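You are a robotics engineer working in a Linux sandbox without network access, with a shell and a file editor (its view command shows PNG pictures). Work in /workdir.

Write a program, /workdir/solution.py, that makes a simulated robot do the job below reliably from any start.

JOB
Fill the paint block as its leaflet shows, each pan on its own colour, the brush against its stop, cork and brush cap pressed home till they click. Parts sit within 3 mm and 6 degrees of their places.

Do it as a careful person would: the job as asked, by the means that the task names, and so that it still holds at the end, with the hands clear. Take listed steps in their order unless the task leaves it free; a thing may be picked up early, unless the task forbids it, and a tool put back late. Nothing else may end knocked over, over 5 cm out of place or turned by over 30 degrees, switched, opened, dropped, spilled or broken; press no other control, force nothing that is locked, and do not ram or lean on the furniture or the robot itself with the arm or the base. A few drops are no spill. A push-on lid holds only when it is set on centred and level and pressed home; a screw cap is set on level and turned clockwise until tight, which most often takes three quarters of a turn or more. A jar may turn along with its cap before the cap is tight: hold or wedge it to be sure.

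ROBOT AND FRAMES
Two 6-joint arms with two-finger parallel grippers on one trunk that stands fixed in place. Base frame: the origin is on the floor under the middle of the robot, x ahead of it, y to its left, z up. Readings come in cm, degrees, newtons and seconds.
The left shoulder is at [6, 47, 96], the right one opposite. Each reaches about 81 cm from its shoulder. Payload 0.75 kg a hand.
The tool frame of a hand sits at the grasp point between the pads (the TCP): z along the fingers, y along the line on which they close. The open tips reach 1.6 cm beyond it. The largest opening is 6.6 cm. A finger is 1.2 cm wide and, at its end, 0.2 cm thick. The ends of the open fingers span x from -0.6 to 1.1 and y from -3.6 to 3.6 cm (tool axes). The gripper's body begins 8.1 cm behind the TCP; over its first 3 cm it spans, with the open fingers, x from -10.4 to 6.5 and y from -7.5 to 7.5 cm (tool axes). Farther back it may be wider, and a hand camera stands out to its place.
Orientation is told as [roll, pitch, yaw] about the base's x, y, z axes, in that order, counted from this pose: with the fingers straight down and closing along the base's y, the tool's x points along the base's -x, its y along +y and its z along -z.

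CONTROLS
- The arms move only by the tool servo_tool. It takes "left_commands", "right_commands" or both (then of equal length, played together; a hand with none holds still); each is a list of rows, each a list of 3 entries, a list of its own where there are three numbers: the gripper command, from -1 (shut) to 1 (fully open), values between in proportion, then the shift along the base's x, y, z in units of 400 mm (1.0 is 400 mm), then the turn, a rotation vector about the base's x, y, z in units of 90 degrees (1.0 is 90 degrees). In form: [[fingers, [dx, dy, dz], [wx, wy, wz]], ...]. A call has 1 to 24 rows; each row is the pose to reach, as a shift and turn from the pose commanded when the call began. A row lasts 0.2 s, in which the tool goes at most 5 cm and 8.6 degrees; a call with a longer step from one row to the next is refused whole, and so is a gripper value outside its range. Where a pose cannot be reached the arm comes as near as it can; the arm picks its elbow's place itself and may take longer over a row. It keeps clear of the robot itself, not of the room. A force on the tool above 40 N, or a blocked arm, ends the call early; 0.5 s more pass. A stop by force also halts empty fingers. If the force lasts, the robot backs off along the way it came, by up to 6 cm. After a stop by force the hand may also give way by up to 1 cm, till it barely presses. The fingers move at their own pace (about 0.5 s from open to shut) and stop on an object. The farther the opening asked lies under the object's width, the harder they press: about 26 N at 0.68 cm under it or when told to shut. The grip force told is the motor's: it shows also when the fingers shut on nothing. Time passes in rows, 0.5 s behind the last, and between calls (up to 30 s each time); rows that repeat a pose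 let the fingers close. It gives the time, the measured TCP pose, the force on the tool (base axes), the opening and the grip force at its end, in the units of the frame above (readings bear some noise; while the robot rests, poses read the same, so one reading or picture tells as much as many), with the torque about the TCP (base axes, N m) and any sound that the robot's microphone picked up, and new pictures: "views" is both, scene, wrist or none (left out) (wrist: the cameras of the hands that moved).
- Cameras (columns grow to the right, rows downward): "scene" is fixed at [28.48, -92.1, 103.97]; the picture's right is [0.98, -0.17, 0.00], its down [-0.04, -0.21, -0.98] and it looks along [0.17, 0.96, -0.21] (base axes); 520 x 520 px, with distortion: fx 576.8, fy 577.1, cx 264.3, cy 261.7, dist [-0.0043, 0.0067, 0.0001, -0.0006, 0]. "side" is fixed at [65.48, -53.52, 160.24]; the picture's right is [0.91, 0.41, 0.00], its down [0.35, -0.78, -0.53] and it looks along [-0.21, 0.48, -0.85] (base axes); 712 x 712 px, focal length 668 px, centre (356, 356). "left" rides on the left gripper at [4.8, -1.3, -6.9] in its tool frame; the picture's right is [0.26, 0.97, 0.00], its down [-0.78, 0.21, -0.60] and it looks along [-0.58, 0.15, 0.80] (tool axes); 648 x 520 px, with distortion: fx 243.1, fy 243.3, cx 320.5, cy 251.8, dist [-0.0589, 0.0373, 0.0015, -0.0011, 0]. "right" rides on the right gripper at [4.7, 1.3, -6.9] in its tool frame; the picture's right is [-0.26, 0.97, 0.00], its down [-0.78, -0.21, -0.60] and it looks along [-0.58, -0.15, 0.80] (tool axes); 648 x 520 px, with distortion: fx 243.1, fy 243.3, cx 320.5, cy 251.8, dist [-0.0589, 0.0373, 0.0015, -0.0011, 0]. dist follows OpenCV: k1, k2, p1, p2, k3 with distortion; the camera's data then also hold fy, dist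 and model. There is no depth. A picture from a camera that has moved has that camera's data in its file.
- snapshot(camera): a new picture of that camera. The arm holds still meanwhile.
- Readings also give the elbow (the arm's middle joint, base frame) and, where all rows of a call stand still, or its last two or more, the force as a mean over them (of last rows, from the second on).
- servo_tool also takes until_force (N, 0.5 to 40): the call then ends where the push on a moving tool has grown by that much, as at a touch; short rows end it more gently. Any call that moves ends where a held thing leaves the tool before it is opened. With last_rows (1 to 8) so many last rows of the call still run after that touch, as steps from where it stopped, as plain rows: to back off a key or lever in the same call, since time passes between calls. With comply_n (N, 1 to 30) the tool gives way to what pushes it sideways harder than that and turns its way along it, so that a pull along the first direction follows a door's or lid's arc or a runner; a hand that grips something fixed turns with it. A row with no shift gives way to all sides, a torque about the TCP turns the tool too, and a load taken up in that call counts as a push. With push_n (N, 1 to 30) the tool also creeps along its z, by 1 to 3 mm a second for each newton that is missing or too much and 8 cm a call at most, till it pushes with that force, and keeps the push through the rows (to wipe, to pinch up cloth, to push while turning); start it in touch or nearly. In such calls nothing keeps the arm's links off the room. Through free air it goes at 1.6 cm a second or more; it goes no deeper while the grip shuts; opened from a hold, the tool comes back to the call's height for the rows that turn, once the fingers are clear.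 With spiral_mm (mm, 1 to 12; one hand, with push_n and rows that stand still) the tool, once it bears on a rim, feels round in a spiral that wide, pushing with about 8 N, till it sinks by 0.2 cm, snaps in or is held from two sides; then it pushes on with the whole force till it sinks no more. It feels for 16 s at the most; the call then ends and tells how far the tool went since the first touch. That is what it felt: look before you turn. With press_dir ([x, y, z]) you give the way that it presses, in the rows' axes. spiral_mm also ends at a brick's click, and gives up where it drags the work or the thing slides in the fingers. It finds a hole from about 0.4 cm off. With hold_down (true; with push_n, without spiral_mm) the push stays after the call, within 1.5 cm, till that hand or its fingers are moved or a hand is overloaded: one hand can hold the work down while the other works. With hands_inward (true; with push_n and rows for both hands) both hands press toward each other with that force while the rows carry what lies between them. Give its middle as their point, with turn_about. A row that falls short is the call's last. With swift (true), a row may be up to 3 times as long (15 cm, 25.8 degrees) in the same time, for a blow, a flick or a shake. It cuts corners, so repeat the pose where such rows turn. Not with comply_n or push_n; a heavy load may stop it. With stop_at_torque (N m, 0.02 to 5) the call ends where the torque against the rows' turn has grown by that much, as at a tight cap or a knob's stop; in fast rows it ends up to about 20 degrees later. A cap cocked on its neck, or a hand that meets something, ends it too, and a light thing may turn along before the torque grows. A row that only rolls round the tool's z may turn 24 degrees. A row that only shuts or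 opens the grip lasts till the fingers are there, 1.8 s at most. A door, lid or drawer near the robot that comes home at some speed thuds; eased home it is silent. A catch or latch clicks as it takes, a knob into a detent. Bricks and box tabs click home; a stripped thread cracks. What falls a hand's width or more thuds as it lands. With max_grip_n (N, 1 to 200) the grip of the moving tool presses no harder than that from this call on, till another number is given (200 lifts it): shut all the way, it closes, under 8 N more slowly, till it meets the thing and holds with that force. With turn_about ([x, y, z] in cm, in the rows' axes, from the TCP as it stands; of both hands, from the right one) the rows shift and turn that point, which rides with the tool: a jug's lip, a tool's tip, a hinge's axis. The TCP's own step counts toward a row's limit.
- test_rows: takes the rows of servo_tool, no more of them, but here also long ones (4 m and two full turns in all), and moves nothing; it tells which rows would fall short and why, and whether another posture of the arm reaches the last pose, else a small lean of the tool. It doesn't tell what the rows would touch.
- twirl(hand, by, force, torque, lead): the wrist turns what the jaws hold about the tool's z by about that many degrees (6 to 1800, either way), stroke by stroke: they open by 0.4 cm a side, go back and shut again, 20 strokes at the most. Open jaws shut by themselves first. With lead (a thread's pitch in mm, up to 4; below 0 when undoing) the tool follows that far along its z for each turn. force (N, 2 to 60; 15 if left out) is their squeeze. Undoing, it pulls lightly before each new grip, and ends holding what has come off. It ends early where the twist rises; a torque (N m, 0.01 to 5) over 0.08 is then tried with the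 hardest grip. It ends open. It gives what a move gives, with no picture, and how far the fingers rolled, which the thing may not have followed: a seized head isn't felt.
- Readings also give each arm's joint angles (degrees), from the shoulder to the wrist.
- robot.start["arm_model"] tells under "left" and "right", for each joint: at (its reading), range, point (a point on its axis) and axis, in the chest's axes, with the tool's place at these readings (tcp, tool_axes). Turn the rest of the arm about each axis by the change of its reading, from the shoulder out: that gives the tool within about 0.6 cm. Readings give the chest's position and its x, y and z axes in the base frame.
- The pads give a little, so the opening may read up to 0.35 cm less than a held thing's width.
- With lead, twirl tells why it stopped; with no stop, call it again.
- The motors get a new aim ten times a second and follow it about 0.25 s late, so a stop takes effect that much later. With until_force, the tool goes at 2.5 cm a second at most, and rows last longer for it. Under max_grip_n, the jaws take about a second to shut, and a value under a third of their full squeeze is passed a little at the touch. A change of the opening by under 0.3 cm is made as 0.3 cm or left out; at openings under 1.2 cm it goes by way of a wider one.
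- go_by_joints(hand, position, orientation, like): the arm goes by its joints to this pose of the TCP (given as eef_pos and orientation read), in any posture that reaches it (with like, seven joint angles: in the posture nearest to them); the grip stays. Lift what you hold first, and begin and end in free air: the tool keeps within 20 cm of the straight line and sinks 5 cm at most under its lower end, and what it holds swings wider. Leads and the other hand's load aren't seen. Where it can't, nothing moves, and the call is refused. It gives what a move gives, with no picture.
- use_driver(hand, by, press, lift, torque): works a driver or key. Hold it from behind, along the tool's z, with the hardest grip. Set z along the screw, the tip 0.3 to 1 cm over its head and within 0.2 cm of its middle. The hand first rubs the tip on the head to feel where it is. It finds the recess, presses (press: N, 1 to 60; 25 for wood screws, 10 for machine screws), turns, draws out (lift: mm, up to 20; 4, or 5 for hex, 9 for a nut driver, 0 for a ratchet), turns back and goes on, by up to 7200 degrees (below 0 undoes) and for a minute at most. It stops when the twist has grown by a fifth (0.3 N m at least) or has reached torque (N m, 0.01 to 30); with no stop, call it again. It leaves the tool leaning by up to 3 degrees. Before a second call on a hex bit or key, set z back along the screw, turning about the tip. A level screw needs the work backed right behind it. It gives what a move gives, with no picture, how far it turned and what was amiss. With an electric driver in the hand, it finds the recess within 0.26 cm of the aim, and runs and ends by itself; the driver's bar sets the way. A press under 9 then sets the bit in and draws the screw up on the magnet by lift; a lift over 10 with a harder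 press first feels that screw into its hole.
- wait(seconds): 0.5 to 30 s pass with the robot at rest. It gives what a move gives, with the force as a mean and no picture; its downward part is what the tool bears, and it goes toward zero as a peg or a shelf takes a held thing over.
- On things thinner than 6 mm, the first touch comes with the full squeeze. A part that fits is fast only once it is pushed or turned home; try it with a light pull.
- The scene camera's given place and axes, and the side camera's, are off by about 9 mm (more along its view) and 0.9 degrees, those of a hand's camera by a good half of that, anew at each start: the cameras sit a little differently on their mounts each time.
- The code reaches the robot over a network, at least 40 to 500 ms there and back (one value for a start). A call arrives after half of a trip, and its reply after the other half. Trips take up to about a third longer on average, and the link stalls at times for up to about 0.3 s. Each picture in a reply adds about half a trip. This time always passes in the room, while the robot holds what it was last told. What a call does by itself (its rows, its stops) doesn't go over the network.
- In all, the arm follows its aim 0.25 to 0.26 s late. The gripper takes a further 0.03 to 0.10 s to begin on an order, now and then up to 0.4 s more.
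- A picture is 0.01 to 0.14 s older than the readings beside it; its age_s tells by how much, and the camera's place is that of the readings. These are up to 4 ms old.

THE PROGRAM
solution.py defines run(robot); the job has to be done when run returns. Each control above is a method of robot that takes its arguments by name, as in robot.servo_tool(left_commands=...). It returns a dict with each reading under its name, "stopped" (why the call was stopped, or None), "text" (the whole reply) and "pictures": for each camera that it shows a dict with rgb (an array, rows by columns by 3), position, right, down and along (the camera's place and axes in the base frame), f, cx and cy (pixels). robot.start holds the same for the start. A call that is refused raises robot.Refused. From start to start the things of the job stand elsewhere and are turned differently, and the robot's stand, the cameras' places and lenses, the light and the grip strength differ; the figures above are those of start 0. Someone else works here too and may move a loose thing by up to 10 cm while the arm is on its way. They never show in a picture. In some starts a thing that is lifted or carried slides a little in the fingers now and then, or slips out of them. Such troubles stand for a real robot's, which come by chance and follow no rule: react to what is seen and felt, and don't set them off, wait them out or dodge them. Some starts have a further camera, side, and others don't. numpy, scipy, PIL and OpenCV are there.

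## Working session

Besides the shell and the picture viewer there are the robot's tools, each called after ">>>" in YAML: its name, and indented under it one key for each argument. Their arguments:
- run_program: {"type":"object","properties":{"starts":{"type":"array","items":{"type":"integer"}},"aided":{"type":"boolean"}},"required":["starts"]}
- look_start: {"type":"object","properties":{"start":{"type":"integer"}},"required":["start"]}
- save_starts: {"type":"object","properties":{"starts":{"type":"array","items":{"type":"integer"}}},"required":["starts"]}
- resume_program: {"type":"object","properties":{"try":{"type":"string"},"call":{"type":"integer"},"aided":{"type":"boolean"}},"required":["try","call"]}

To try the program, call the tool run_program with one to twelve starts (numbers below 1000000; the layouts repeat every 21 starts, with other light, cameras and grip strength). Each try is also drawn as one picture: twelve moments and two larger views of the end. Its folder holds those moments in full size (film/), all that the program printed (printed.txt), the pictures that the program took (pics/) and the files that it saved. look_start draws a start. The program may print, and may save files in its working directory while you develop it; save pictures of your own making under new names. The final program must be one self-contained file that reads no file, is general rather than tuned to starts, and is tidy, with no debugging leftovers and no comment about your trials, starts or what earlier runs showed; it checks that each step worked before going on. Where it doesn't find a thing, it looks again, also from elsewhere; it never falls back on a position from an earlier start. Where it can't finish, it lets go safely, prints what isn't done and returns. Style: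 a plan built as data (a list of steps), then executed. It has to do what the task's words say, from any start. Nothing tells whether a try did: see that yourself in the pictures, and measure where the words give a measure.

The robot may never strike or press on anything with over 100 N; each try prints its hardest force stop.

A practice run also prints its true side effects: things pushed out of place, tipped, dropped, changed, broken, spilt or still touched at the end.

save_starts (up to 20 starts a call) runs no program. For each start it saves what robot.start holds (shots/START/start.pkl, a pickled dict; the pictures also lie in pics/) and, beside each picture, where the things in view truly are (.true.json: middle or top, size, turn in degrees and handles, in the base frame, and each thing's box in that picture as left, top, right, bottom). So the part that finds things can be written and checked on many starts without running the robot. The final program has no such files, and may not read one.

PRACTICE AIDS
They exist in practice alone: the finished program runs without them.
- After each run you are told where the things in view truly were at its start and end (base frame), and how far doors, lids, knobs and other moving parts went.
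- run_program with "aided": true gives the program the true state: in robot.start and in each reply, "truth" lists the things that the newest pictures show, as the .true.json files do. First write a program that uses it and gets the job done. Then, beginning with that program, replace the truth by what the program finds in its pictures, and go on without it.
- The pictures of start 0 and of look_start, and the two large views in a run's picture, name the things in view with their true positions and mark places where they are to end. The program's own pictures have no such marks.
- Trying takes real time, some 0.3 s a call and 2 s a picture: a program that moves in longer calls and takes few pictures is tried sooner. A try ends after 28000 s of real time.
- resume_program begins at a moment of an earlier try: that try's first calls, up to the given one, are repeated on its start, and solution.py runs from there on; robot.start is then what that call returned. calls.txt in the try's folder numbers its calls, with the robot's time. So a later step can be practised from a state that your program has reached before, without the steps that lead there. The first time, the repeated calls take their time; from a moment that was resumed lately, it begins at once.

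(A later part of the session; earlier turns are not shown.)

```bash
cd /workdir && cat src/k_job.py src/l_run.py
```

```text
# ---------------------------------------------------------------- the steps of the job

def way_in(name):
    """A round part's way home in three moves, each a list of (ahead, up, tipped in degrees) from its home.

    It comes tipped, so that its low edge dips into the well and is led to the middle by the well's far wall.
    """
    if name == "cork":
        return [(-0.1, 1.36, 5)], [(-0.1 + 0.02 * k, 1.36 - 0.2 * k, 5) for k in range(1, 6)], [(0, -0.04, 0)]
    low = 0.1 * SIZES[name][0]
    slide = zip(*[np.interp(range(9), [0, 3, 8], knots) for knots in ([-0.3, -0.28, 0.12], [0.9 + low, 0.65, 0.25])])
    return [(-0.3, 1.0 + low, 6)], [(x, z, 6) for x, z in slide], [(-0.1 if name == "pot" else 0, 0.05, 0)]


def offset(ahead, up, tipped=0, aside=0):
    return frame(turn(LEFT * np.radians(tipped)), (ahead, aside, up))


def lies_home(miss):
    ends = carry(miss, [BRUSH_TIP, -BRUSH_TIP]) - [BRUSH_TIP, -BRUSH_TIP]
    return -0.6 < miss[0, 3] < 0.2 and abs(miss[1, 3]) < 0.3 and abs(ends[:, 1]).max() < 0.5 and ends[:, 2].max() < 0.52


class Job(Dragging):
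    """The steps. One whose result already holds does nothing."""

    corked = capped = False                             # whether the cork and the cap have clicked

    def bring(self, arm, over):
        """Carries the held part to a pose near its home and looks at both. Gives its home as seen from there."""
        name = arm.part
        for _ in range(3):
            home, relief, reserve = self.berth(name)
            pose = way_to(arm, name, home, inv(arm.held), relief - 0.2, reserve - 1.25)[1]
            if pose is None:
                raise Trouble(f"the {name} can't be put home as it is held")
            seat = inv(self.block) @ pose
            self.travel(arm, pose @ over @ inv(arm.held), look=True)
            view = self.look(arm)
            if not self.feel(view):
                raise Trouble(f"the {name} sits badly in the fingers")
            if view.block is None:
                self.find_block(arm)
            elif norm(gap(arm.pose @ arm.held, view.block @ seat @ over)[:3]) < 1.2:
                return view.block @ seat
        raise Trouble(f"the {name} doesn't come over its place")

    def guide(self, arm, home, moves, free=False):
        """Leads the held part through poses near its home, one call for each list of them."""
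        for move in moves:
            tools = [home @ offset(*point) @ inv(arm.held) for point in move]
            arm.follow(arm.line(tools[0], 0.3) if len(tools) == 1 else arm.through(tools), free=free)

    def insert(self, name):
        """Fetches a round part and lets go of it in its place."""
        arm = self.fetch(name)
        moves = way_in(name)
        home = self.bring(arm, offset(0, moves[0][0][1] + 0.9 + DROOP.get(name, 0) / 2, moves[0][0][2]))
        self.guide(arm, home, moves[:1], free=True)
        self.guide(arm, home, moves[1:])
        self.let_go(arm)
        return arm

    def inspect(self, arm, name):
        """How a part sits: its pose relative to its home, from the picture just taken or else from a new one."""
        self.loose[name] = self.home(name)
        self.lost.pop(name, None)
        view = self.look(arm)
        if view.block is None:
            self.find_block(arm)
            self.loose[name] = self.home(name)
            self.view_from(arm, middle(name, self.home(name)), 7)
            view = self.look(arm)
        home = (self.block if view.block is None else view.block) @ HOMES[name]
        fit = fit_seated(view, name, home)
        if fit.merit < 0.3:
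            self.lose(name)
            raise Trouble(f"the {name} is not in its place")
        self.loose[name] = fit.world
        return inv(home) @ fit.world

    def settle_in(self, name):
        self.seated.add(name)
        del self.loose[name]

    def touch(self, arm, point, alone=True, lean=10):
        """Brings the shut fingertips down to a point."""
        ways = [(pitch, side) for pitch in range(lean - 6, 42, 3) for side in range(-60, 61, 20)]
        tools = np.array([tool_at(point, arm.bearing(point) + side, pitch) for pitch, side in np.radians(ways)])
        best = cheapest(arm, tools, abs(np.array(ways) - (lean, 0)) @ (1, 0.3), self.relief() - 0.8, 0, 0.5)[1]
        if best is None:
            raise Trouble(f"the {arm.side} fingertips can't get there")
        arm.width = 0
        self.travel(arm, shifted(tools[best], UP * 1.5), alone)
        arm.descend(tools[best], 0.7)

    def seat(self, name):
        """A pan, the dish or the pot goes into its well; if it sticks aslant, its high side is pushed down."""
        if name in self.seated:
            return
        radius, height = SIZES[name]
        arm = self.insert(name)
        for pushes_left in (2, 1, 0):
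            miss = self.inspect(arm, name)
            if is_home(miss):
                return self.settle_in(name)
            if not pushes_left or tilt(miss) < 0.04:
                raise Trouble(f"the {name} doesn't sit in its well")
            pose = self.loose[name]
            high = -unit(pose[:3, 2] * (1, 1, 0))
            self.touch(arm, carry(pose, UP * height) + high * (radius / 2 if name in PAINT else radius - 0.15))
            arm.move(shifted(arm.pose, -0.6 * UP - 0.4 * high), 0.2, free=False)
            arm.lift(1.5)
            arm.width = open_for(name)
            arm.lift(1.5, look=True)

    def cork(self):
        """The cork is set on the pot and pressed till it clicks."""
        if "cork" in self.seated:
            return
        if self.corked:
            arm = self.nearest_arm(self.home("cork")[:3, 3])
        else:
            for each in self.arms:
                each.clicked = False
            arm = self.insert("cork")
            self.inspect(arm, "cork")
        for _ in range(2):
            pose = self.loose.get("cork", self.home("cork"))
            self.touch(arm, carry(pose, UP * (SIZES["cork"][1] - 0.1)) - pose[:3, 2] * (1, 1, 0) * 5)
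            for force in (6, 11, 16, 22, 28):
                press({arm: -UP * force})
                self.corked |= arm.clicked
                if self.corked:
                    break
            press({arm: np.zeros(3)})
            arm.lift(1.5)
            arm.width = open_for("cork")
            arm.lift(2.0, look=True)
            if is_home(self.inspect(arm, "cork")) and self.corked:
                return self.settle_in("cork")
        raise Trouble("the cork doesn't click home")

    def lay(self, name):
        """The brush is laid between its pegs and slid against its stop."""
        if name not in self.loose and name not in self.lost:
            return
        if name in self.loose and lies_home(inv(self.home(name)) @ self.loose[name]):
            self.look_at(self.right, name)
            if lies_home(self.inspect(self.right, name)):
                return self.settle_in(name)
        arm = self.fetch(name)
        home = self.bring(arm, offset(0.6, 1.8))
        arm.reach(home @ offset(0.6, 0.85) @ inv(arm.held), 0.3, 0.22, 3)
        self.guide(arm, home, [[(0.6, 0.15)], [(-0.35, 0.15)], [(-0.35, -0.05)]])
        self.let_go(arm)
        if not lies_home(self.inspect(arm, name)):
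            raise Trouble(f"the {name} doesn't lie against its stop")
        self.settle_in(name)

    def face_bristles(self, arm, home):
        """Brings the cap's mouth in front of the brush's tip, by sight. Gives the tip's place from the cap's home."""
        brush = home @ inv(HOMES["cap"]) @ HOMES["brush"]
        tip = carry(inv(home) @ brush, BRUSH_TIP)
        for look, height in enumerate([1.2] + [0.12] * 6):
            arm.move(home @ offset(tip[0] + 2.7, height, 0, tip[1]) @ inv(arm.held), 0.4, look=True)
            view = hand_view(arm)
            fit = fit_part(view, "brush", brush, [0.3, 0.4, 0.05], [0.01, 0.3, 2], [0.6, 0.7, 0],
                           outline=bristle_outline)
            if fit.share > 0.7 and fit.sought > 16:
                tip = carry(inv(home) @ fit.world, BRUSH_TIP)
            elif look == 0:
                break
            felt, miss = self.feel(view), carry(inv(home) @ arm.pose @ arm.held, CAP_MOUTH) - tip
            if felt and abs(miss[1]) < 0.17 and -0.1 < miss[2] < 0.28:
                return tip
        raise Trouble("the cap doesn't come in front of the bristles")

    def thread(self):
        """The cap takes the bristles in, is lifted over the pegs and left to roll in between them."""
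        if "brush" not in self.seated:
            return
        arm = self.fetch("cap")
        home = self.bring(arm, offset(0, 3, 0, 1))
        self.mouth_known = False
        self.unseat("brush")
        x, y, _ = self.face_bristles(arm, home) + 1.55 * AHEAD
        self.guide(arm, home, [[(x, 0.05, 0, y)], [(x - 0.05, 0.7, 0, y / 2)], [(1.8, 0.7)]], free=True)
        self.guide(arm, home, [[(1.7, 0.1)]])
        self.release(arm, 1.0)
        arm.lift(2.5)
        self.seated.add(CAPPED)
        del self.loose["cap"], self.loose["brush"]

    def cap_on_bristles(self, arm):
        """Looks whether the cap lies in line with the brush. Gives its home, and how far it still is from there."""
        view, home = self.close_look(arm, "cap", 2.5)
        fit = fit_part(view, "cap", home @ offset(1.2, 0), [1.5, 0.3, 0.1], [0.01, 0.7, 3], [1.6, 0.5, 0])
        miss = (inv(home) @ fit.world)[:3, 3]
        if fit.share * colour_merit(view, "cap", fit.world) < 0.4 or not -0.5 < miss[0] < 2.5 or abs(miss[1]) > 0.6:
            self.seated.remove(CAPPED)
            self.loose["brush"], self.lost["cap"] = self.home("brush"), fit.world
            raise Trouble("the cap doesn't lie between its pegs")
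        return shifted(home, home[:3, 1] * miss[1] / 2), miss[0]

    def press_cap(self):
        """The cap is held low by its closed end and pressed on till it clicks, while the left hand holds the block."""
        if self.capped:
            return
        arm = self.right
        home, way = self.cap_on_bristles(arm)
        inward, across = -home[:3, 0], home[:3, 1]
        self.touch(self.left, carry(self.block, STEADY), alone=False, lean=30)
        arm.descend(home @ offset(way + 0.2, -0.18) @ holds_for("cap", STEEPEST)[0][1], 0.8)
        arm.grip(0)
        arm.clicked, start = False, carry(arm.pose, TIP)
        anchors = {self.left: self.left.joints, arm: arm.line(shifted(arm.pose, way / 2 * inward), 1.0)[-1]}
        for force in range(0, 22, 3):
            if not spans(arm, "cap"):
                break
            press({arm: force * (inward + 0.2 * across) - 4 * UP, self.left: -15 * UP - force * inward}, anchors)
            if arm.clicked or norm(carry(arm.pose, TIP) - start - way * inward) > max(way + 0.3, 1.0):
                break
        self.capped = arm.clicked
        press({arm: -2 * UP, self.left: -10 * UP})
        arm.grip(span("cap") + 1.3)
        arm.lift(3.5)
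        press({self.left: np.zeros(3)})
        self.left.lift(4)
        if not self.capped:
            raise Trouble("the cap doesn't click home")
        self.unseat(CAPPED)

    def look_at(self, arm, name, height=5.0):
        """Takes a close picture of a part's home."""
        arm.width = open_for(name)
        if name in RODS:
            hold = holds_for(name, STEEPEST)[0][1]
            self.travel(arm, shifted(self.home(name) @ hold, UP * height), look=True)
        else:
            self.view_from(arm, middle(name, self.home(name)), height)

    def close_look(self, arm, name, height):
        """A close picture of a part's home, and that home as seen from there."""
        for _ in range(3):
            self.look_at(arm, name, height)
            before, view = self.survey.place, self.look(arm)
            if view.block is None:
                self.find_block(arm)
            elif extent(self.survey.place - before) < 1.0:
                return view, view.block @ HOMES[name]
        raise Trouble("the block doesn't show from close by")

    def check(self):
        """A last look at all the parts; one that is not home after all is left to be done again."""
        self.right.width = OPEN
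        self.view_from(self.right, self.block[:3, 3], 10)
        view = self.look(self.right)
        for name in sorted(self.seated - {"pot", CAPPED}):
            home = (self.block if view.block is None else view.block) @ HOMES[name]
            fit = fit_seated(view, name, home)
            if fit.merit < 0.3 or not is_home(inv(home) @ fit.world):
                arm = self.nearest_arm(home[:3, 3])
                self.look_at(arm, name)
                self.unseat(name)
                if not is_home(self.inspect(arm, name)):
                    raise Trouble(f"the {name} has come out of its place")
                self.settle_in(name)

    def withdraw(self):
        """Leaves the hands empty and clear of the table."""
        for arm in self.arms:
            self.empty(arm)
        for arm in self.arms:
            self.park(arm)

    def undone(self):
        """The names of the parts that are not home."""
        home = self.seated | set(RODS if self.capped and CAPPED in self.seated else ())
        return [name for name in PARTS if name not in home]
# ---------------------------------------------------------------- the plan

PLAN = [("look over the table", Job.look_over),
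        ("draw the block near", Job.draw_block_near),
        *[(f"seat the {name} pan", Job.seat, name) for name in PAINT],
        ("seat the dish", Job.seat, "dish"),
        ("seat the pot", Job.seat, "pot"),
        ("cork the pot", Job.cork),
        ("lay the brush against its stop", Job.lay, "brush"),
        ("lead the cap over the bristles", Job.thread),
        ("press the cap home", Job.press_cap),
        ("see that the capped brush lies against its stop", Job.lay, CAPPED),
        ("check the filled block", Job.check)]
ATTEMPTS = 6


def attempt(title, action, *arguments):
    """Runs an action and tells whether it went through; whatever stopped it is printed."""
    try:
        action(*arguments)
        return True
    except Exception as trouble:
        print(f"{title}: {trouble}")
        return False


def run(robot):
    """Works through the plan; after a trouble it makes safe and takes the plan from the top again."""
    job, troubles, step = Job(robot), [0] * len(PLAN), 0
    while step < len(PLAN):
        title, action, *arguments = PLAN[step]
        if attempt(title, action, job, *arguments):
            step += 1
            continue
        attempt("make safe", job.recover)
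        troubles[step] += 1
        if troubles[step] == ATTEMPTS:
            break
        if troubles[step] == ATTEMPTS // 2:
            attempt("look over the table again", job.look_again)
        step = 0
    attempt("withdraw", job.withdraw)
    if step < len(PLAN):
        print(f"not done: {PLAN[step][0]}; not in place: {', '.join(job.undone()) or 'nothing'}")
    else:
        print("the paint block is filled")
```

```bash
cd /workdir && python - <<'E'
from PIL import Image
import glob
ims=[]
for s in range(142,154):
    f=sorted(glob.glob(f'runs/038_start{s}/film/*.png'))[-1]
    ims.append(Image.open(f).convert('RGB'))
print(ims[0].size)
w,h=ims[0].size
M=Image.new('RGB',(4*400,3*400))
for i,im in enumerate(ims):
    M.paste(im.resize((400,400),Image.LANCZOS),(i%4*400,i//4*400))
M.save('my/end038.png')
E
```

```text
(640, 400)
```

View /workdir/my/end038.png

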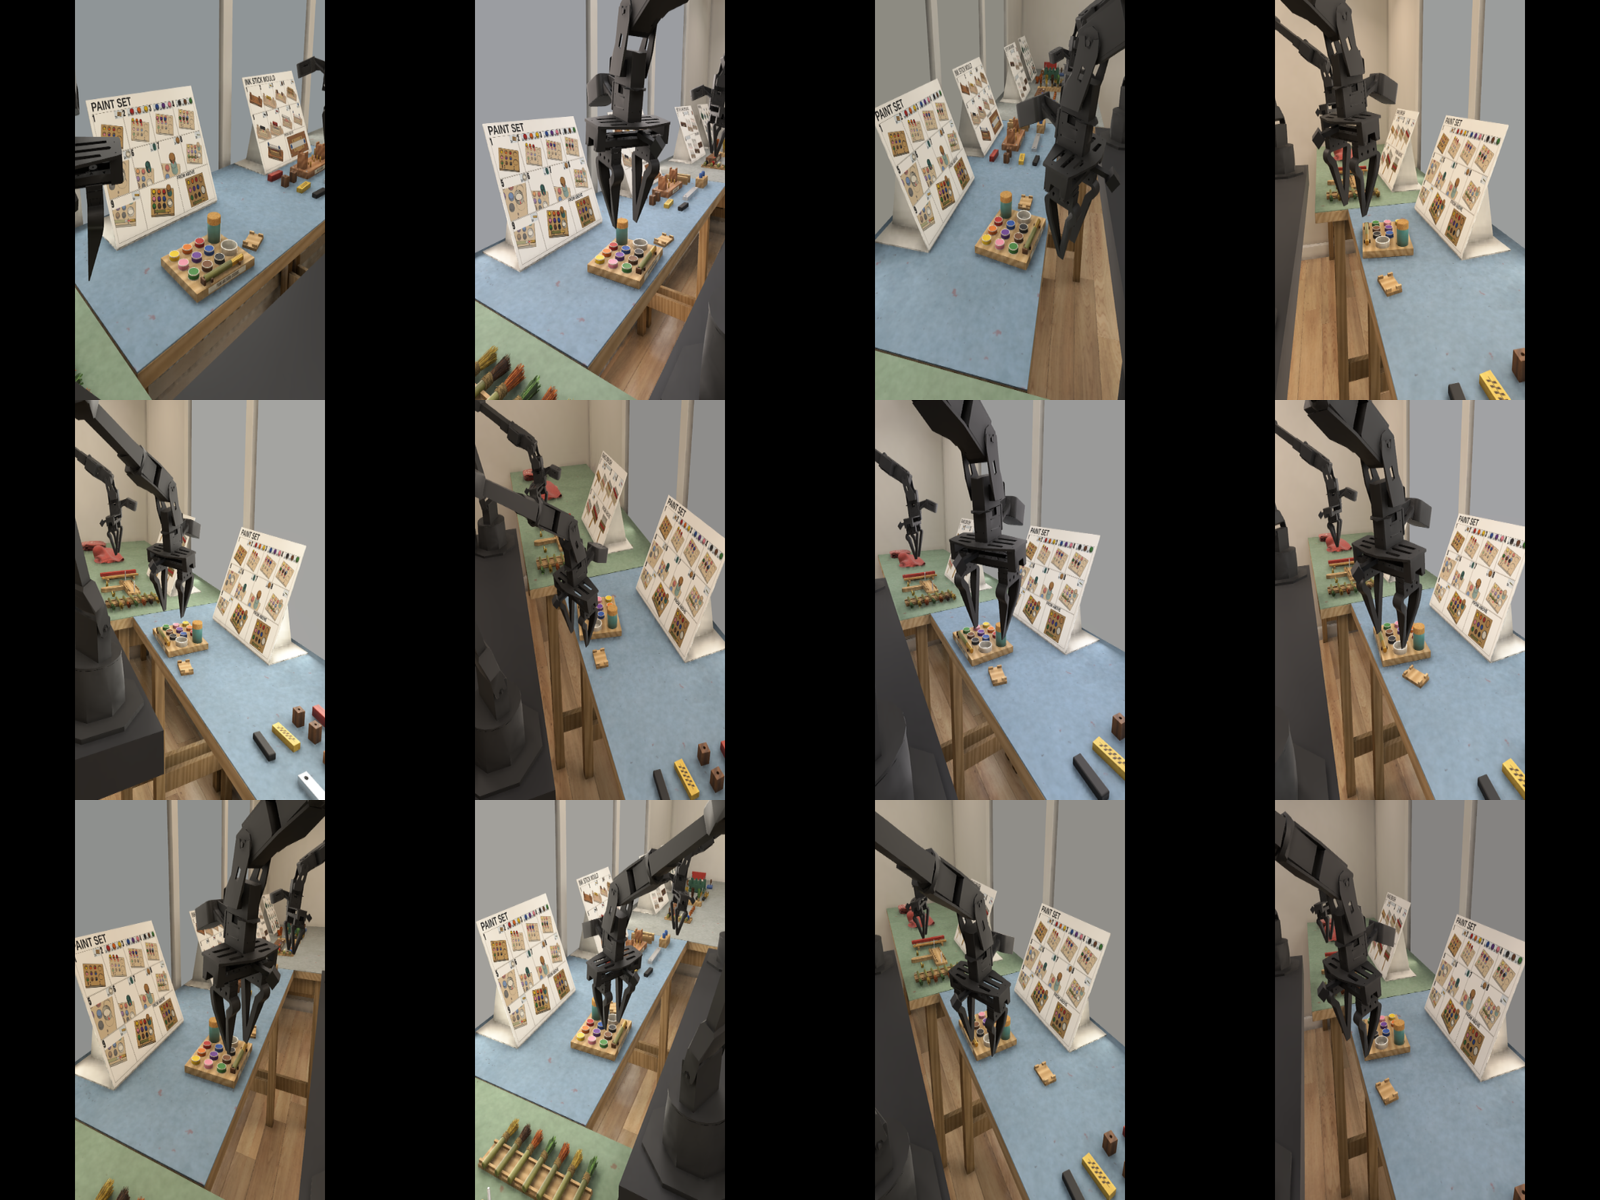

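>>> run_program:
  starts: [154,155,156,157,158,159,160,161,162,163,164,165]

```text
start 154: the program ran to its end; ended at 1233 s after 435 calls; force stops 0; side effects: none; picture: runs/039_start154/film.png
truly, at the start (base frame, cm): paint block middle [58.7, -8.3, 75.3], turned -88.0 degrees; yellow paint pan middle [54.1, 14.6, 74.8], turned 52.0 degrees; orange paint pan middle [64.6, 18.4, 74.8], turned -153.0 degrees; red paint pan middle [38.7, 7.5, 74.8], turned -99.0 degrees; pink paint pan middle [58.3, 7.7, 74.8], turned -97.0 degrees; purple paint pan middle [42.4, 25.3, 74.8], turned -36.0 degrees; blue paint pan middle [65.3, 12.3, 74.8], turned -145.0 degrees; green paint pan middle [49.3, 5.8, 74.8], turned 170.0 degrees; brown paint pan middle [41.3, 15.2, 74.8], turned 133.0 degrees; black paint pan middle [46.7, 17.2, 74.8], turned -108.0 degrees; teal water pot middle [45.3, -16.0, 76.1], turned -71.0 degrees; white mixing dish middle [42.2, -4.2, 74.9], turned 63.0 degrees; pocket brush middle [41.1, -26.3, 75.2], turned 16.0 degrees; cork stopper middle [53.8, -42.1, 75.1], turned 69.0 degrees; brass brush cap middle [52.4, -29.2, 74.6], turned -10.0 degrees; brush rest middle [40.7, -24.9, 74.6], turned -74.0 degrees
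truly, at the end (base frame, cm): paint block middle [46.2, 1.1, 75.3], turned -88.0 degrees; yellow paint pan middle [51.5, 8.6, 75.7], turned 76.0 degrees; orange paint pan middle [51.7, 4.1, 75.7], turned -170.0 degrees; red paint pan middle [51.8, -0.3, 75.7], turned -65.0 degrees; pink paint pan middle [47.1, 8.3, 75.7], turned -104.0 degrees; purple paint pan middle [47.3, 4.0, 75.7], turned -33.0 degrees; blue paint pan middle [47.4, -0.5, 75.7], turned -164.0 degrees; green paint pan middle [42.7, 8.2, 75.7], turned 167.0 degrees; brown paint pan middle [42.9, 3.8, 75.7], turned 125.0 degrees; black paint pan middle [43.0, -0.6, 75.7], turned -125.0 degrees; teal water pot middle [51.5, -5.3, 77.0], turned -57.0 degrees; white mixing dish middle [44.8, -5.5, 75.8], turned 76.0 degrees; pocket brush middle [39.6, 1.2, 76.3], turned 2.0 degrees; cork stopper middle [51.5, -5.3, 79.3], turned 106.0 degrees; brass brush cap middle [41.1, -14.1, 74.6], turned -48.0 degrees; iris leaf quill middle [28.2, 44.3, 75.2], turned 0.0 degrees
look over the table: the block has moved
lead the cap over the bristles: the cap doesn't come over its place
lead the cap over the bristles: the cap doesn't come over its place
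lead the cap over the bristles: the cap doesn't come over its place
lead the cap over the bristles: the cap doesn't come over its place
lead the cap over the bristles: the cap doesn't come over its place
lead the cap over the bristles: the cap doesn't come over its place
not done: lead the cap over the bristles; not in place: cap

start 155: the program ran to its end; ended at 646 s after 253 calls; force stops 0; side effects: none; picture: runs/039_start155/film.png
truly, at the start (base frame, cm): paint block middle [58.5, -10.2, 75.3], turned -84.0 degrees; yellow paint pan middle [48.1, 16.0, 74.8], turned -96.0 degrees; orange paint pan middle [65.9, 22.9, 74.8], turned 114.0 degrees; red paint pan middle [41.2, 6.1, 74.8], turned -13.0 degrees; pink paint pan middle [64.6, 5.5, 74.8], turned -111.0 degrees; purple paint pan middle [42.5, 24.6, 74.8], turned -145.0 degrees; blue paint pan middle [62.7, 16.1, 74.8], turned -95.0 degrees; green paint pan middle [54.9, 7.1, 74.8], turned 83.0 degrees; brown paint pan middle [40.5, 16.4, 74.8], turned -75.0 degrees; black paint pan middle [57.6, 22.4, 74.8], turned -109.0 degrees; teal water pot middle [57.6, -32.7, 76.1], turned -96.0 degrees; white mixing dish middle [41.5, -1.3, 74.9], turned 10.0 degrees; pocket brush middle [45.1, -16.1, 75.2], turned 6.0 degrees; cork stopper middle [64.8, -39.9, 75.1], turned -114.0 degrees; brass brush cap middle [44.5, -30.6, 74.6], turned 0.0 degrees; brush rest middle [45.0, -14.6, 74.6], turned -84.0 degrees
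truly, at the end (base frame, cm): paint block middle [45.5, 2.9, 75.3], turned -85.0 degrees; yellow paint pan middle [50.5, 10.5, 75.7], turned -100.0 degrees; orange paint pan middle [50.8, 6.1, 75.7], turned 93.0 degrees; red paint pan middle [51.2, 1.7, 75.7], turned -10.0 degrees; pink paint pan middle [46.1, 10.1, 75.7], turned -114.0 degrees; purple paint pan middle [46.5, 5.7, 75.7], turned -159.0 degrees; blue paint pan middle [46.8, 1.3, 75.7], turned -115.0 degrees; green paint pan middle [41.8, 9.7, 75.7], turned 85.0 degrees; brown paint pan middle [42.1, 5.4, 75.7], turned -73.0 degrees; black paint pan middle [42.4, 1.0, 75.7], turned -136.0 degrees; teal water pot middle [51.0, -3.3, 77.0], turned -68.0 degrees; white mixing dish middle [44.5, -3.7, 75.8], turned 20.0 degrees; pocket brush middle [38.8, 2.6, 76.2], turned 4.0 degrees; cork stopper middle [51.0, -3.3, 79.3], turned -80.0 degrees; brass brush cap middle [39.1, -2.2, 76.2], turned -176.0 degrees; iris leaf quill middle [28.2, 44.4, 75.2], turned 0.0 degrees
the paint block is filled

start 156: the program ran to its end; ended at 594 s after 239 calls; force stops 0; side effects: none; picture: runs/039_start156/film.png
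truly, at the start (base frame, cm): paint block middle [55.3, -6.7, 75.3], turned -84.0 degrees; yellow paint pan middle [45.7, 15.7, 74.8], turned -101.0 degrees; orange paint pan middle [63.1, 20.5, 74.8], turned -41.0 degrees; red paint pan middle [39.5, 7.5, 74.8], turned -23.0 degrees; pink paint pan middle [57.4, 9.5, 74.8], turned 32.0 degrees; purple paint pan middle [39.7, 24.7, 74.8], turned -23.0 degrees; blue paint pan middle [54.4, 17.1, 74.8], turned -139.0 degrees; green paint pan middle [51.4, 10.7, 74.8], turned -115.0 degrees; brown paint pan middle [44.8, 10.4, 74.8], turned 117.0 degrees; black paint pan middle [46.2, 25.8, 74.8], turned -114.0 degrees; teal water pot middle [46.3, -37.0, 76.1], turned 27.0 degrees; white mixing dish middle [40.9, -15.0, 74.9], turned -83.0 degrees; pocket brush middle [42.3, -25.3, 75.2], turned -28.0 degrees; cork stopper middle [57.3, -27.7, 75.1], turned 106.0 degrees; brass brush cap middle [63.7, -25.9, 74.6], turned -136.0 degrees; brush rest middle [43.1, -24.0, 74.6], turned -118.0 degrees
truly, at the end (base frame, cm): paint block middle [45.8, -2.3, 75.3], turned -85.0 degrees; yellow paint pan middle [50.7, 5.4, 75.7], turned -106.0 degrees; orange paint pan middle [51.1, 1.0, 75.7], turned -62.0 degrees; red paint pan middle [51.5, -3.4, 75.7], turned -36.0 degrees; pink paint pan middle [46.3, 5.0, 75.7], turned 21.0 degrees; purple paint pan middle [46.7, 0.6, 75.7], turned -40.0 degrees; blue paint pan middle [47.2, -3.8, 75.7], turned -159.0 degrees; green paint pan middle [41.9, 4.6, 75.7], turned -118.0 degrees; brown paint pan middle [42.3, 0.2, 75.7], turned 117.0 degrees; black paint pan middle [42.7, -4.2, 75.7], turned -121.0 degrees; teal water pot middle [51.4, -8.5, 77.0], turned 52.0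 degrees; white mixing dish middle [44.8, -9.0, 75.8], turned -82.0 degrees; pocket brush middle [39.1, -2.7, 76.2], turned 5.0 degrees; cork stopper middle [51.4, -8.5, 79.3], turned 125.0 degrees; brass brush cap middle [39.5, -7.5, 76.2], turned -175.0 degrees; iris leaf quill middle [28.2, 44.3, 75.2], turned 0.0 degrees
the paint block is filled

start 157: the program ran to its end; ended at 779 s after 303 calls; force stops 0; side effects: none; picture: runs/039_start157/film.png
truly, at the start (base frame, cm): paint block middle [56.2, -17.0, 75.3], turned -90.0 degrees; yellow paint pan middle [49.1, 1.8, 74.8], turned -93.0 degrees; orange paint pan middle [62.2, 8.1, 74.8], turned -170.0 degrees; red paint pan middle [41.8, -16.4, 74.8], turned -170.0 degrees; pink paint pan middle [62.4, -1.4, 74.8], turned -123.0 degrees; purple paint pan middle [47.8, 15.6, 74.8], turned -140.0 degrees; blue paint pan middle [55.2, 1.6, 74.8], turned -166.0 degrees; green paint pan middle [42.7, -6.2, 74.8], turned 37.0 degrees; brown paint pan middle [44.1, 8.9, 74.8], turned -115.0 degrees; black paint pan middle [56.3, 12.9, 74.8], turned -102.0 degrees; teal water pot middle [52.8, -34.1, 76.1], turned 2.0 degrees; white mixing dish middle [54.3, -42.0, 74.9], turned -128.0 degrees; pocket brush middle [42.2, -26.1, 75.2], turned 16.0 degrees; cork stopper middle [62.8, -32.0, 75.1], turned -25.0 degrees; brass brush cap middle [51.9, -52.3, 74.6], turned 158.0 degrees; brush rest middle [41.9, -24.6, 74.6], turned -74.0 degrees
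truly, at the end (base frame, cm): paint block middle [54.6, -16.7, 75.3], turned -93.0 degrees; yellow paint pan middle [60.6, -9.7, 75.7], turned -96.0 degrees; orange paint pan middle [60.3, -14.2, 75.7], turned 172.0 degrees; red paint pan middle [60.1, -18.5, 75.7], turned 176.0 degrees; pink paint pan middle [56.2, -9.6, 75.7], turned -137.0 degrees; purple paint pan middle [55.9, -13.9, 75.7], turned -148.0 degrees; blue paint pan middle [55.7, -18.3, 75.7], turned 167.0 degrees; green paint pan middle [51.8, -9.3, 75.7], turned 26.0 degrees; brown paint pan middle [51.6, -13.7, 75.7], turned -126.0 degrees; black paint pan middle [51.3, -18.1, 75.7], turned -138.0 degrees; teal water pot middle [59.3, -23.5, 77.0], turned 9.0 degrees; white mixing dish middle [52.6, -23.2, 75.8], turned -70.0 degrees; pocket brush middle [47.9, -16.0, 76.2], turned -3.0 degrees; cork stopper middle [59.3, -23.5, 79.3], turned -19.0 degrees; brass brush cap middle [47.6, -20.8, 76.2], turned -3.0 degrees; iris leaf quill middle [28.2, 34.3, 75.2], turned 0.0 degrees
lay the brush against its stop: the brush doesn't lie against its stop
lay the brush against its stop: the brush doesn't lie against its stop
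lay the brush against its stop: the brush doesn't lie against its stop
the paint block is filled

start 158: the program ran to its end; ended at 573 s after 227 calls; force stops 0; side effects: none; picture: runs/039_start158/film.png
truly, at the start (base frame, cm): paint block middle [51.1, -7.2, 75.3], turned 21.0 degrees; yellow paint pan middle [53.6, 16.4, 74.8], turned -119.0 degrees; orange paint pan middle [58.2, 26.7, 74.8], turned -150.0 degrees; red paint pan middle [39.5, 12.3, 74.8], turned 46.0 degrees; pink paint pan middle [59.9, 7.6, 74.8], turned 107.0 degrees; purple paint pan middle [40.2, 26.3, 74.8], turned 133.0 degrees; blue paint pan middle [65.0, 12.4, 74.8], turned 109.0 degrees; green paint pan middle [54.0, 10.1, 74.8], turned -67.0 degrees; brown paint pan middle [48.6, 9.8, 74.8], turned -80.0 degrees; black paint pan middle [41.2, 20.5, 74.8], turned 64.0 degrees; teal water pot middle [61.2, -24.3, 76.1], turned -149.0 degrees; white mixing dish middle [60.4, -40.5, 74.9], turned 69.0 degrees; pocket brush middle [44.4, -26.7, 75.2], turned 20.0 degrees; cork stopper middle [41.8, -43.1, 75.1], turned 150.0 degrees; brass brush cap middle [52.1, -34.3, 74.6], turned -51.0 degrees; brush rest middle [43.9, -25.2, 74.6], turned -70.0 degrees
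truly, at the end (base frame, cm): paint block middle [45.0, -1.6, 75.3], turned -79.0 degrees; yellow paint pan middle [49.0, 6.6, 75.7], turned -129.0 degrees; orange paint pan middle [49.9, 2.3, 75.7], turned -115.0 degrees; red paint pan middle [50.7, -2.1, 75.7], turned 31.0 degrees; pink paint pan middle [44.7, 5.7, 75.7], turned 95.0 degrees; purple paint pan middle [45.5, 1.4, 75.7], turned 155.0 degrees; blue paint pan middle [46.4, -2.9, 75.7], turned 87.0 degrees; green paint pan middle [40.4, 4.9, 75.7], turned -91.0 degrees; brown paint pan middle [41.2, 0.6, 75.7], turned -83.0 degrees; black paint pan middle [42.1, -3.7, 75.7], turned 56.0 degrees; teal water pot middle [51.2, -7.2, 77.0], turned -129.0 degrees; white mixing dish middle [44.6, -8.4, 75.8], turned 138.0 degrees; pocket brush middle [38.3, -2.6, 76.2], turned 11.0 degrees; cork stopper middle [51.2, -7.2, 79.3], turned -173.0 degrees; brass brush cap middle [39.2, -7.3, 76.2], turned 11.0 degrees; flax quill middle [32.2, 44.3, 75.2], turned 180.0 degrees
the paint block is filled

start 159: the program ran to its end; ended at 624 s after 232 calls; force stops 0; side effects: none; picture: runs/039_start159/film.png
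truly, at the start (base frame, cm): paint block middle [56.7, 0.1, 75.3], turned -90.0 degrees; yellow paint pan middle [50.6, 25.8, 74.8], turned -169.0 degrees; orange paint pan middle [57.3, 33.7, 74.8], turned -60.0 degrees; red paint pan middle [41.8, 8.6, 74.8], turned -165.0 degrees; pink paint pan middle [56.2, 17.5, 74.8], turned 133.0 degrees; purple paint pan middle [40.0, 30.4, 74.8], turned 152.0 degrees; blue paint pan middle [60.9, 23.0, 74.8], turned 152.0 degrees; green paint pan middle [47.6, 15.4, 74.8], turned 125.0 degrees; brown paint pan middle [42.7, 21.0, 74.8], turned -148.0 degrees; black paint pan middle [47.0, 32.3, 74.8], turned 158.0 degrees; teal water pot middle [48.1, -32.3, 76.1], turned -158.0 degrees; white mixing dish middle [39.0, -4.0, 74.9], turned 52.0 degrees; pocket brush middle [41.4, -19.8, 75.2], turned -21.0 degrees; cork stopper middle [59.9, -17.7, 75.1], turned 147.0 degrees; brass brush cap middle [50.4, -23.9, 74.6], turned -159.0 degrees; brush rest middle [42.0, -18.4, 74.6], turned -111.0 degrees
truly, at the end (base frame, cm): paint block middle [45.8, 2.4, 75.3], turned -89.0 degrees; yellow paint pan middle [51.2, 9.6, 75.7], turned 166.0 degrees; orange paint pan middle [51.3, 5.3, 75.7], turned -88.0 degrees; red paint pan middle [51.3, 0.9, 75.7], turned 178.0 degrees; pink paint pan middle [46.8, 9.6, 75.7], turned 120.0 degrees; purple paint pan middle [46.9, 5.2, 75.7], turned 131.0 degrees; blue paint pan middle [46.9, 0.8, 75.7], turned 119.0 degrees; green paint pan middle [42.5, 9.6, 75.7], turned 156.0 degrees; brown paint pan middle [42.5, 5.2, 75.7], turned -162.0 degrees; black paint pan middle [42.6, 0.8, 75.7], turned 136.0 degrees; teal water pot middle [50.9, -4.2, 77.0], turned -134.0 degrees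; white mixing dish middle [44.3, -4.2, 75.8], turned 48.0 degrees; pocket brush middle [39.0, 2.6, 76.2], turned 0.0 degrees; cork stopper middle [50.9, -4.2, 79.3], turned 162.0 degrees; brass brush cap middle [39.1, -2.2, 76.2], turned 0.0 degrees; iris leaf quill middle [28.2, 54.3, 75.2], turned 0.0 degrees
the paint block is filled

start 160: the program ran to its end; ended at 726 s after 240 calls; force stops 0; side effects: none; picture: runs/039_start160/film.png
truly, at the start (base frame, cm): paint block middle [56.7, -9.1, 75.3], turned -85.0 degrees; yellow paint pan middle [56.7, 19.9, 74.8], turned -18.0 degrees; orange paint pan middle [64.0, 25.3, 74.8], turned 149.0 degrees; red paint pan middle [44.2, 10.6, 74.8], turned -19.0 degrees; pink paint pan middle [64.4, 12.4, 74.8], turned 113.0 degrees; purple paint pan middle [43.6, 21.2, 74.8], turned 70.0 degrees; blue paint pan middle [44.0, 4.0, 74.8], turned -153.0 degrees; green paint pan middle [52.3, 12.5, 74.8], turned -60.0 degrees; brown paint pan middle [49.5, 7.1, 74.8], turned 88.0 degrees; black paint pan middle [50.4, 21.5, 74.8], turned -114.0 degrees; teal water pot middle [41.2, -14.9, 76.1], turned -54.0 degrees; white mixing dish middle [60.4, -27.6, 74.9], turned -2.0 degrees; pocket brush middle [42.8, -30.1, 75.2], turned 20.0 degrees; cork stopper middle [73.6, -33.4, 75.1], turned -50.0 degrees; brass brush cap middle [53.5, -24.8, 74.6], turned -15.0 degrees; brush rest middle [42.4, -28.7, 74.6], turned -70.0 degrees
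truly, at the end (base frame, cm): paint block middle [45.2, -2.3, 75.3], turned -84.0 degrees; yellow paint pan middle [50.1, 5.4, 75.7], turned -34.0 degrees; orange paint pan middle [50.6, 1.0, 75.7], turned 103.0 degrees; red paint pan middle [50.9, -3.4, 75.7], turned -41.0 degrees; pink paint pan middle [45.7, 4.9, 75.7], turned 96.0 degrees; purple paint pan middle [46.1, 0.5, 75.7], turned 54.0 degrees; blue paint pan middle [46.6, -3.7, 75.7], turned -147.0 degrees; green paint pan middle [41.2, 4.5, 75.7], turned -75.0 degrees; brown paint pan middle [41.7, 0.2, 75.7], turned 87.0 degrees; black paint pan middle [42.2, -4.2, 75.7], turned -129.0 degrees; teal water pot middle [50.8, -8.4, 77.0], turned -57.0 degrees; white mixing dish middle [44.2, -9.1, 75.8], turned 32.0 degrees; pocket brush middle [38.5, -2.7, 76.2], turned 5.0 degrees; cork stopper middle [50.8, -8.4, 79.3], turned -40.0 degrees; brass brush cap middle [38.9, -7.5, 76.2], turned -175.0 degrees; flax quill middle [32.2, 44.3, 75.2], turned 180.0 degrees
the paint block is filled

start 161: the program ran to its end; ended at 634 s after 244 calls; force stops 0; side effects: none; picture: runs/039_start161/film.png
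truly, at the start (base frame, cm): paint block middle [55.7, -4.3, 75.3], turned 177.0 degrees; yellow paint pan middle [54.4, 23.8, 74.8], turned 176.0 degrees; orange paint pan middle [66.9, 29.9, 74.8], turned 163.0 degrees; red paint pan middle [42.8, 9.3, 74.8], turned -153.0 degrees; pink paint pan middle [65.9, 13.4, 74.8], turned -66.0 degrees; purple paint pan middle [43.2, 25.2, 74.8], turned -35.0 degrees; blue paint pan middle [57.1, 18.4, 74.8], turned 159.0 degrees; green paint pan middle [48.9, 10.4, 74.8], turned 164.0 degrees; brown paint pan middle [44.7, 17.8, 74.8], turned -77.0 degrees; black paint pan middle [63.0, 21.0, 74.8], turned 44.0 degrees; teal water pot middle [56.2, -36.4, 76.1], turned 64.0 degrees; white mixing dish middle [37.9, -10.8, 74.9], turned 44.0 degrees; pocket brush middle [56.7, -23.0, 75.2], turned -35.0 degrees; cork stopper middle [40.3, -2.7, 75.1], turned -35.0 degrees; brass brush cap middle [40.9, -21.0, 74.6], turned -171.0 degrees; brush rest middle [57.6, -21.8, 74.6], turned -125.0 degrees
truly, at the end (base frame, cm): paint block middle [45.9, 1.7, 75.3], turned -103.0 degrees; yellow paint pan middle [52.9, 7.5, 75.7], turned 160.0 degrees; orange paint pan middle [51.9, 3.2, 75.7], turned 134.0 degrees; red paint pan middle [50.9, -1.1, 75.7], turned -155.0 degrees; pink paint pan middle [48.7, 8.4, 75.7], turned -80.0 degrees; purple paint pan middle [47.6, 4.2, 75.7], turned -51.0 degrees; blue paint pan middle [46.6, -0.1, 75.7], turned 139.0 degrees; green paint pan middle [44.4, 9.5, 75.7], turned 151.0 degrees; brown paint pan middle [43.4, 5.2, 75.7], turned -90.0 degrees; black paint pan middle [42.4, 0.9, 75.7], turned 16.0 degrees; teal water pot middle [49.2, -5.9, 77.0], turned 85.0 degrees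; white mixing dish middle [42.9, -4.3, 75.8], turned 44.0 degrees; pocket brush middle [39.4, 3.5, 76.2], turned -13.0 degrees; cork stopper middle [49.2, -5.9, 79.3], turned -43.0 degrees; brass brush cap middle [38.3, -1.2, 76.2], turned -13.0 degrees; flax quill middle [32.2, 49.3, 75.2], turned 180.0 degrees
the paint block is filled

start 162: the program ran to its end; ended at 767 s after 267 calls; force stops 0; side effects: none; picture: runs/039_start162/film.png
truly, at the start (base frame, cm): paint block middle [58.3, -8.7, 75.3], turned -95.0 degrees; yellow paint pan middle [44.9, 3.0, 74.8], turned -64.0 degrees; orange paint pan middle [50.6, 15.7, 74.8], turned 92.0 degrees; red paint pan middle [44.2, 19.0, 74.8], turned 67.0 degrees; pink paint pan middle [64.9, 6.1, 74.8], turned -125.0 degrees; purple paint pan middle [39.3, 12.7, 74.8], turned -171.0 degrees; blue paint pan middle [57.9, 7.3, 74.8], turned -73.0 degrees; green paint pan middle [51.0, 6.7, 74.8], turned -81.0 degrees; brown paint pan middle [55.7, 19.4, 74.8], turned -86.0 degrees; black paint pan middle [61.2, 24.4, 74.8], turned -28.0 degrees; teal water pot middle [59.4, -32.6, 76.1], turned -70.0 degrees; white mixing dish middle [44.4, -3.9, 74.9], turned -54.0 degrees; pocket brush middle [40.1, -24.3, 75.2], turned 11.0 degrees; cork stopper middle [53.1, -24.0, 75.1], turned 105.0 degrees; brass brush cap middle [46.3, -33.2, 74.6], turned -166.0 degrees; brush rest middle [39.9, -22.8, 74.6], turned -79.0 degrees
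truly, at the end (base frame, cm): paint block middle [46.0, 1.6, 75.3], turned -97.0 degrees; yellow paint pan middle [52.3, 8.1, 75.7], turned -65.0 degrees; orange paint pan middle [51.8, 3.8, 75.7], turned 83.0 degrees; red paint pan middle [51.3, -0.6, 75.7], turned 76.0 degrees; pink paint pan middle [47.9, 8.6, 75.7], turned -163.0 degrees; purple paint pan middle [47.4, 4.3, 75.7], turned -171.0 degrees; blue paint pan middle [46.9, -0.1, 75.7], turned -106.0 degrees; green paint pan middle [43.5, 9.1, 75.7], turned -76.0 degrees; brown paint pan middle [43.0, 4.8, 75.7], turned -47.0 degrees; black paint pan middle [42.5, 0.4, 75.7], turned -59.0 degrees; teal water pot middle [50.1, -5.5, 77.0], turned -43.0 degrees; white mixing dish middle [43.7, -4.8, 75.8], turned -45.0 degrees; pocket brush middle [39.3, 2.7, 76.2], turned -6.0 degrees; cork stopper middle [50.1, -5.5, 79.3], turned 122.0 degrees; brass brush cap middle [38.8, -2.1, 76.2], turned 174.0 degrees; flax quill middle [32.2, 44.3, 75.2], turned 180.0 degrees
the paint block is filled

start 163: the program ran to its end; ended at 695 s after 259 calls; force stops 0; side effects: none; picture: runs/039_start163/film.png
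truly, at the start (base frame, cm): paint block middle [58.9, -15.2, 75.3], turned -91.0 degrees; yellow paint pan middle [48.5, 8.9, 74.8], turned -170.0 degrees; orange paint pan middle [65.0, 15.7, 74.8], turned -21.0 degrees; red paint pan middle [45.7, -3.3, 74.8], turned -52.0 degrees; pink paint pan middle [53.1, 0.8, 74.8], turned -151.0 degrees; purple paint pan middle [42.2, 18.0, 74.8], turned -74.0 degrees; blue paint pan middle [55.0, 9.5, 74.8], turned -161.0 degrees; green paint pan middle [44.4, -9.6, 74.8], turned 39.0 degrees; brown paint pan middle [40.7, 9.3, 74.8], turned 175.0 degrees; black paint pan middle [57.0, 15.6, 74.8], turned 114.0 degrees; teal water pot middle [37.4, -31.5, 76.1], turned 30.0 degrees; white mixing dish middle [37.0, -2.7, 74.9], turned -33.0 degrees; pocket brush middle [44.6, -23.3, 75.2], turned 18.0 degrees; cork stopper middle [51.8, -43.5, 75.1], turned 32.0 degrees; brass brush cap middle [59.9, -37.1, 74.6], turned -167.0 degrees; brush rest middle [44.2, -21.8, 74.6], turned -72.0 degrees
truly, at the end (base frame, cm): paint block middle [46.2, -4.5, 75.3], turned -93.0 degrees; yellow paint pan middle [52.1, 2.5, 75.7], turned -173.0 degrees; orange paint pan middle [51.9, -1.9, 75.7], turned -40.0 degrees; red paint pan middle [51.7, -6.4, 75.7], turned -58.0 degrees; pink paint pan middle [47.7, 2.6, 75.7], turned -152.0 degrees; purple paint pan middle [47.5, -1.7, 75.7], turned -94.0 degrees; blue paint pan middle [47.3, -6.2, 75.7], turned -176.0 degrees; green paint pan middle [43.4, 2.9, 75.7], turned 36.0 degrees; brown paint pan middle [43.1, -1.5, 75.7], turned 180.0 degrees; black paint pan middle [42.9, -5.9, 75.7], turned 91.0 degrees; teal water pot middle [50.9, -11.3, 77.0], turned 40.0 degrees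; white mixing dish middle [44.4, -11.1, 75.8], turned -34.0 degrees; pocket brush middle [39.5, -3.9, 76.2], turned -3.0 degrees; cork stopper middle [50.9, -11.3, 79.3], turned 65.0 degrees; brass brush cap middle [39.3, -8.7, 76.2], turned 177.0 degrees; pine needle quill middle [35.8, 39.3, 75.2], turned 0.0 degrees
the paint block is filled

start 164: the program ran to its end; ended at 539 s after 215 calls; force stops 0; side effects: none; picture: runs/039_start164/film.png
truly, at the start (base frame, cm): paint block middle [56.7, 0.4, 75.3], turned -86.0 degrees; yellow paint pan middle [51.0, 24.3, 74.8], turned -61.0 degrees; orange paint pan middle [68.2, 32.4, 74.8], turned -68.0 degrees; red paint pan middle [48.7, 18.0, 74.8], turned -23.0 degrees; pink paint pan middle [61.9, 20.7, 74.8], turned -176.0 degrees; purple paint pan middle [45.5, 34.1, 74.8], turned -12.0 degrees; blue paint pan middle [60.0, 26.1, 74.8], turned 22.0 degrees; green paint pan middle [54.3, 18.8, 74.8], turned 164.0 degrees; brown paint pan middle [39.9, 23.0, 74.8], turned -106.0 degrees; black paint pan middle [43.0, 29.0, 74.8], turned -123.0 degrees; teal water pot middle [59.4, -14.8, 76.1], turned 69.0 degrees; white mixing dish middle [42.7, 10.0, 74.9], turned -68.0 degrees; pocket brush middle [40.8, -16.3, 75.2], turned -8.0 degrees; cork stopper middle [71.2, -24.2, 75.1], turned 111.0 degrees; brass brush cap middle [58.6, -26.9, 74.6], turned 103.0 degrees; brush rest middle [41.1, -14.8, 74.6], turned -98.0 degrees
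truly, at the end (base frame, cm): paint block middle [45.5, 4.8, 75.3], turned -87.0 degrees; yellow paint pan middle [50.6, 12.4, 75.7], turned -83.0 degrees; orange paint pan middle [51.0, 8.0, 75.7], turned -103.0 degrees; red paint pan middle [51.2, 3.6, 75.7], turned -22.0 degrees; pink paint pan middle [46.3, 12.1, 75.7], turned 166.0 degrees; purple paint pan middle [46.6, 7.7, 75.7], turned -39.0 degrees; blue paint pan middle [46.9, 3.3, 75.7], turned -4.0 degrees; green paint pan middle [41.9, 11.8, 75.7], turned 147.0 degrees; brown paint pan middle [42.2, 7.5, 75.7], turned -105.0 degrees; black paint pan middle [42.5, 3.1, 75.7], turned -138.0 degrees; teal water pot middle [50.9, -1.5, 77.0], turned 83.0 degrees; white mixing dish middle [44.4, -1.8, 75.8], turned -86.0 degrees; pocket brush middle [38.8, 4.6, 76.2], turned 3.0 degrees; cork stopper middle [50.9, -1.5, 79.3], turned 137.0 degrees; brass brush cap middle [39.1, -0.2, 76.2], turned -177.0 degrees; iris leaf quill middle [28.2, 54.3, 75.2], turned 0.0 degrees
the paint block is filled

start 165: the program ran to its end; ended at 565 s after 232 calls; force stops 0; side effects: none; picture: runs/039_start165/film.png
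truly, at the start (base frame, cm): paint block middle [53.2, 1.8, 75.3], turned 168.0 degrees; yellow paint pan middle [49.1, 24.3, 74.8], turned -76.0 degrees; orange paint pan middle [63.8, 31.0, 74.8], turned 16.0 degrees; red paint pan middle [46.6, 16.6, 74.8], turned 136.0 degrees; pink paint pan middle [66.0, 20.1, 74.8], turned -12.0 degrees; purple paint pan middle [39.9, 33.9, 74.8], turned 114.0 degrees; blue paint pan middle [59.8, 15.7, 74.8], turned 50.0 degrees; green paint pan middle [54.3, 16.4, 74.8], turned -70.0 degrees; brown paint pan middle [41.2, 23.6, 74.8], turned -53.0 degrees; black paint pan middle [50.6, 30.8, 74.8], turned -71.0 degrees; teal water pot middle [36.6, -14.4, 76.1], turned -56.0 degrees; white mixing dish middle [54.3, -33.9, 74.9], turned -172.0 degrees; pocket brush middle [44.5, -18.1, 75.2], turned -2.0 degrees; cork stopper middle [60.2, -26.2, 75.1], turned 72.0 degrees; brass brush cap middle [59.3, -14.3, 74.6], turned 65.0 degrees; brush rest middle [44.6, -16.6, 74.6], turned -92.0 degrees
truly, at the end (base frame, cm): paint block middle [45.2, 4.0, 75.3], turned -100.0 degrees; yellow paint pan middle [52.0, 10.1, 75.7], turned -97.0 degrees; orange paint pan middle [51.2, 5.8, 75.7], turned -11.0 degrees; red paint pan middle [50.5, 1.4, 75.7], turned 127.0 degrees; pink paint pan middle [47.6, 10.9, 75.7], turned -29.0 degrees; purple paint pan middle [46.9, 6.5, 75.7], turned 81.0 degrees; blue paint pan middle [46.1, 2.2, 75.7], turned 31.0 degrees; green paint pan middle [43.2, 11.7, 75.7], turned -71.0 degrees; brown paint pan middle [42.5, 7.3, 75.7], turned -67.0 degrees; black paint pan middle [41.8, 2.9, 75.7], turned -101.0 degrees; teal water pot middle [49.0, -3.3, 77.0], turned -69.0 degrees;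 white mixing dish middle [42.5, -2.3, 75.8], turned -136.0 degrees; pocket brush middle [38.6, 5.5, 76.2], turned -10.0 degrees; cork stopper middle [49.0, -3.3, 79.3], turned 96.0 degrees; brass brush cap middle [37.8, 0.7, 76.2], turned 170.0 degrees; flax quill middle [32.2, 54.4, 75.2], turned 180.0 degrees
draw the block near: the block has moved
the paint block is filled
```

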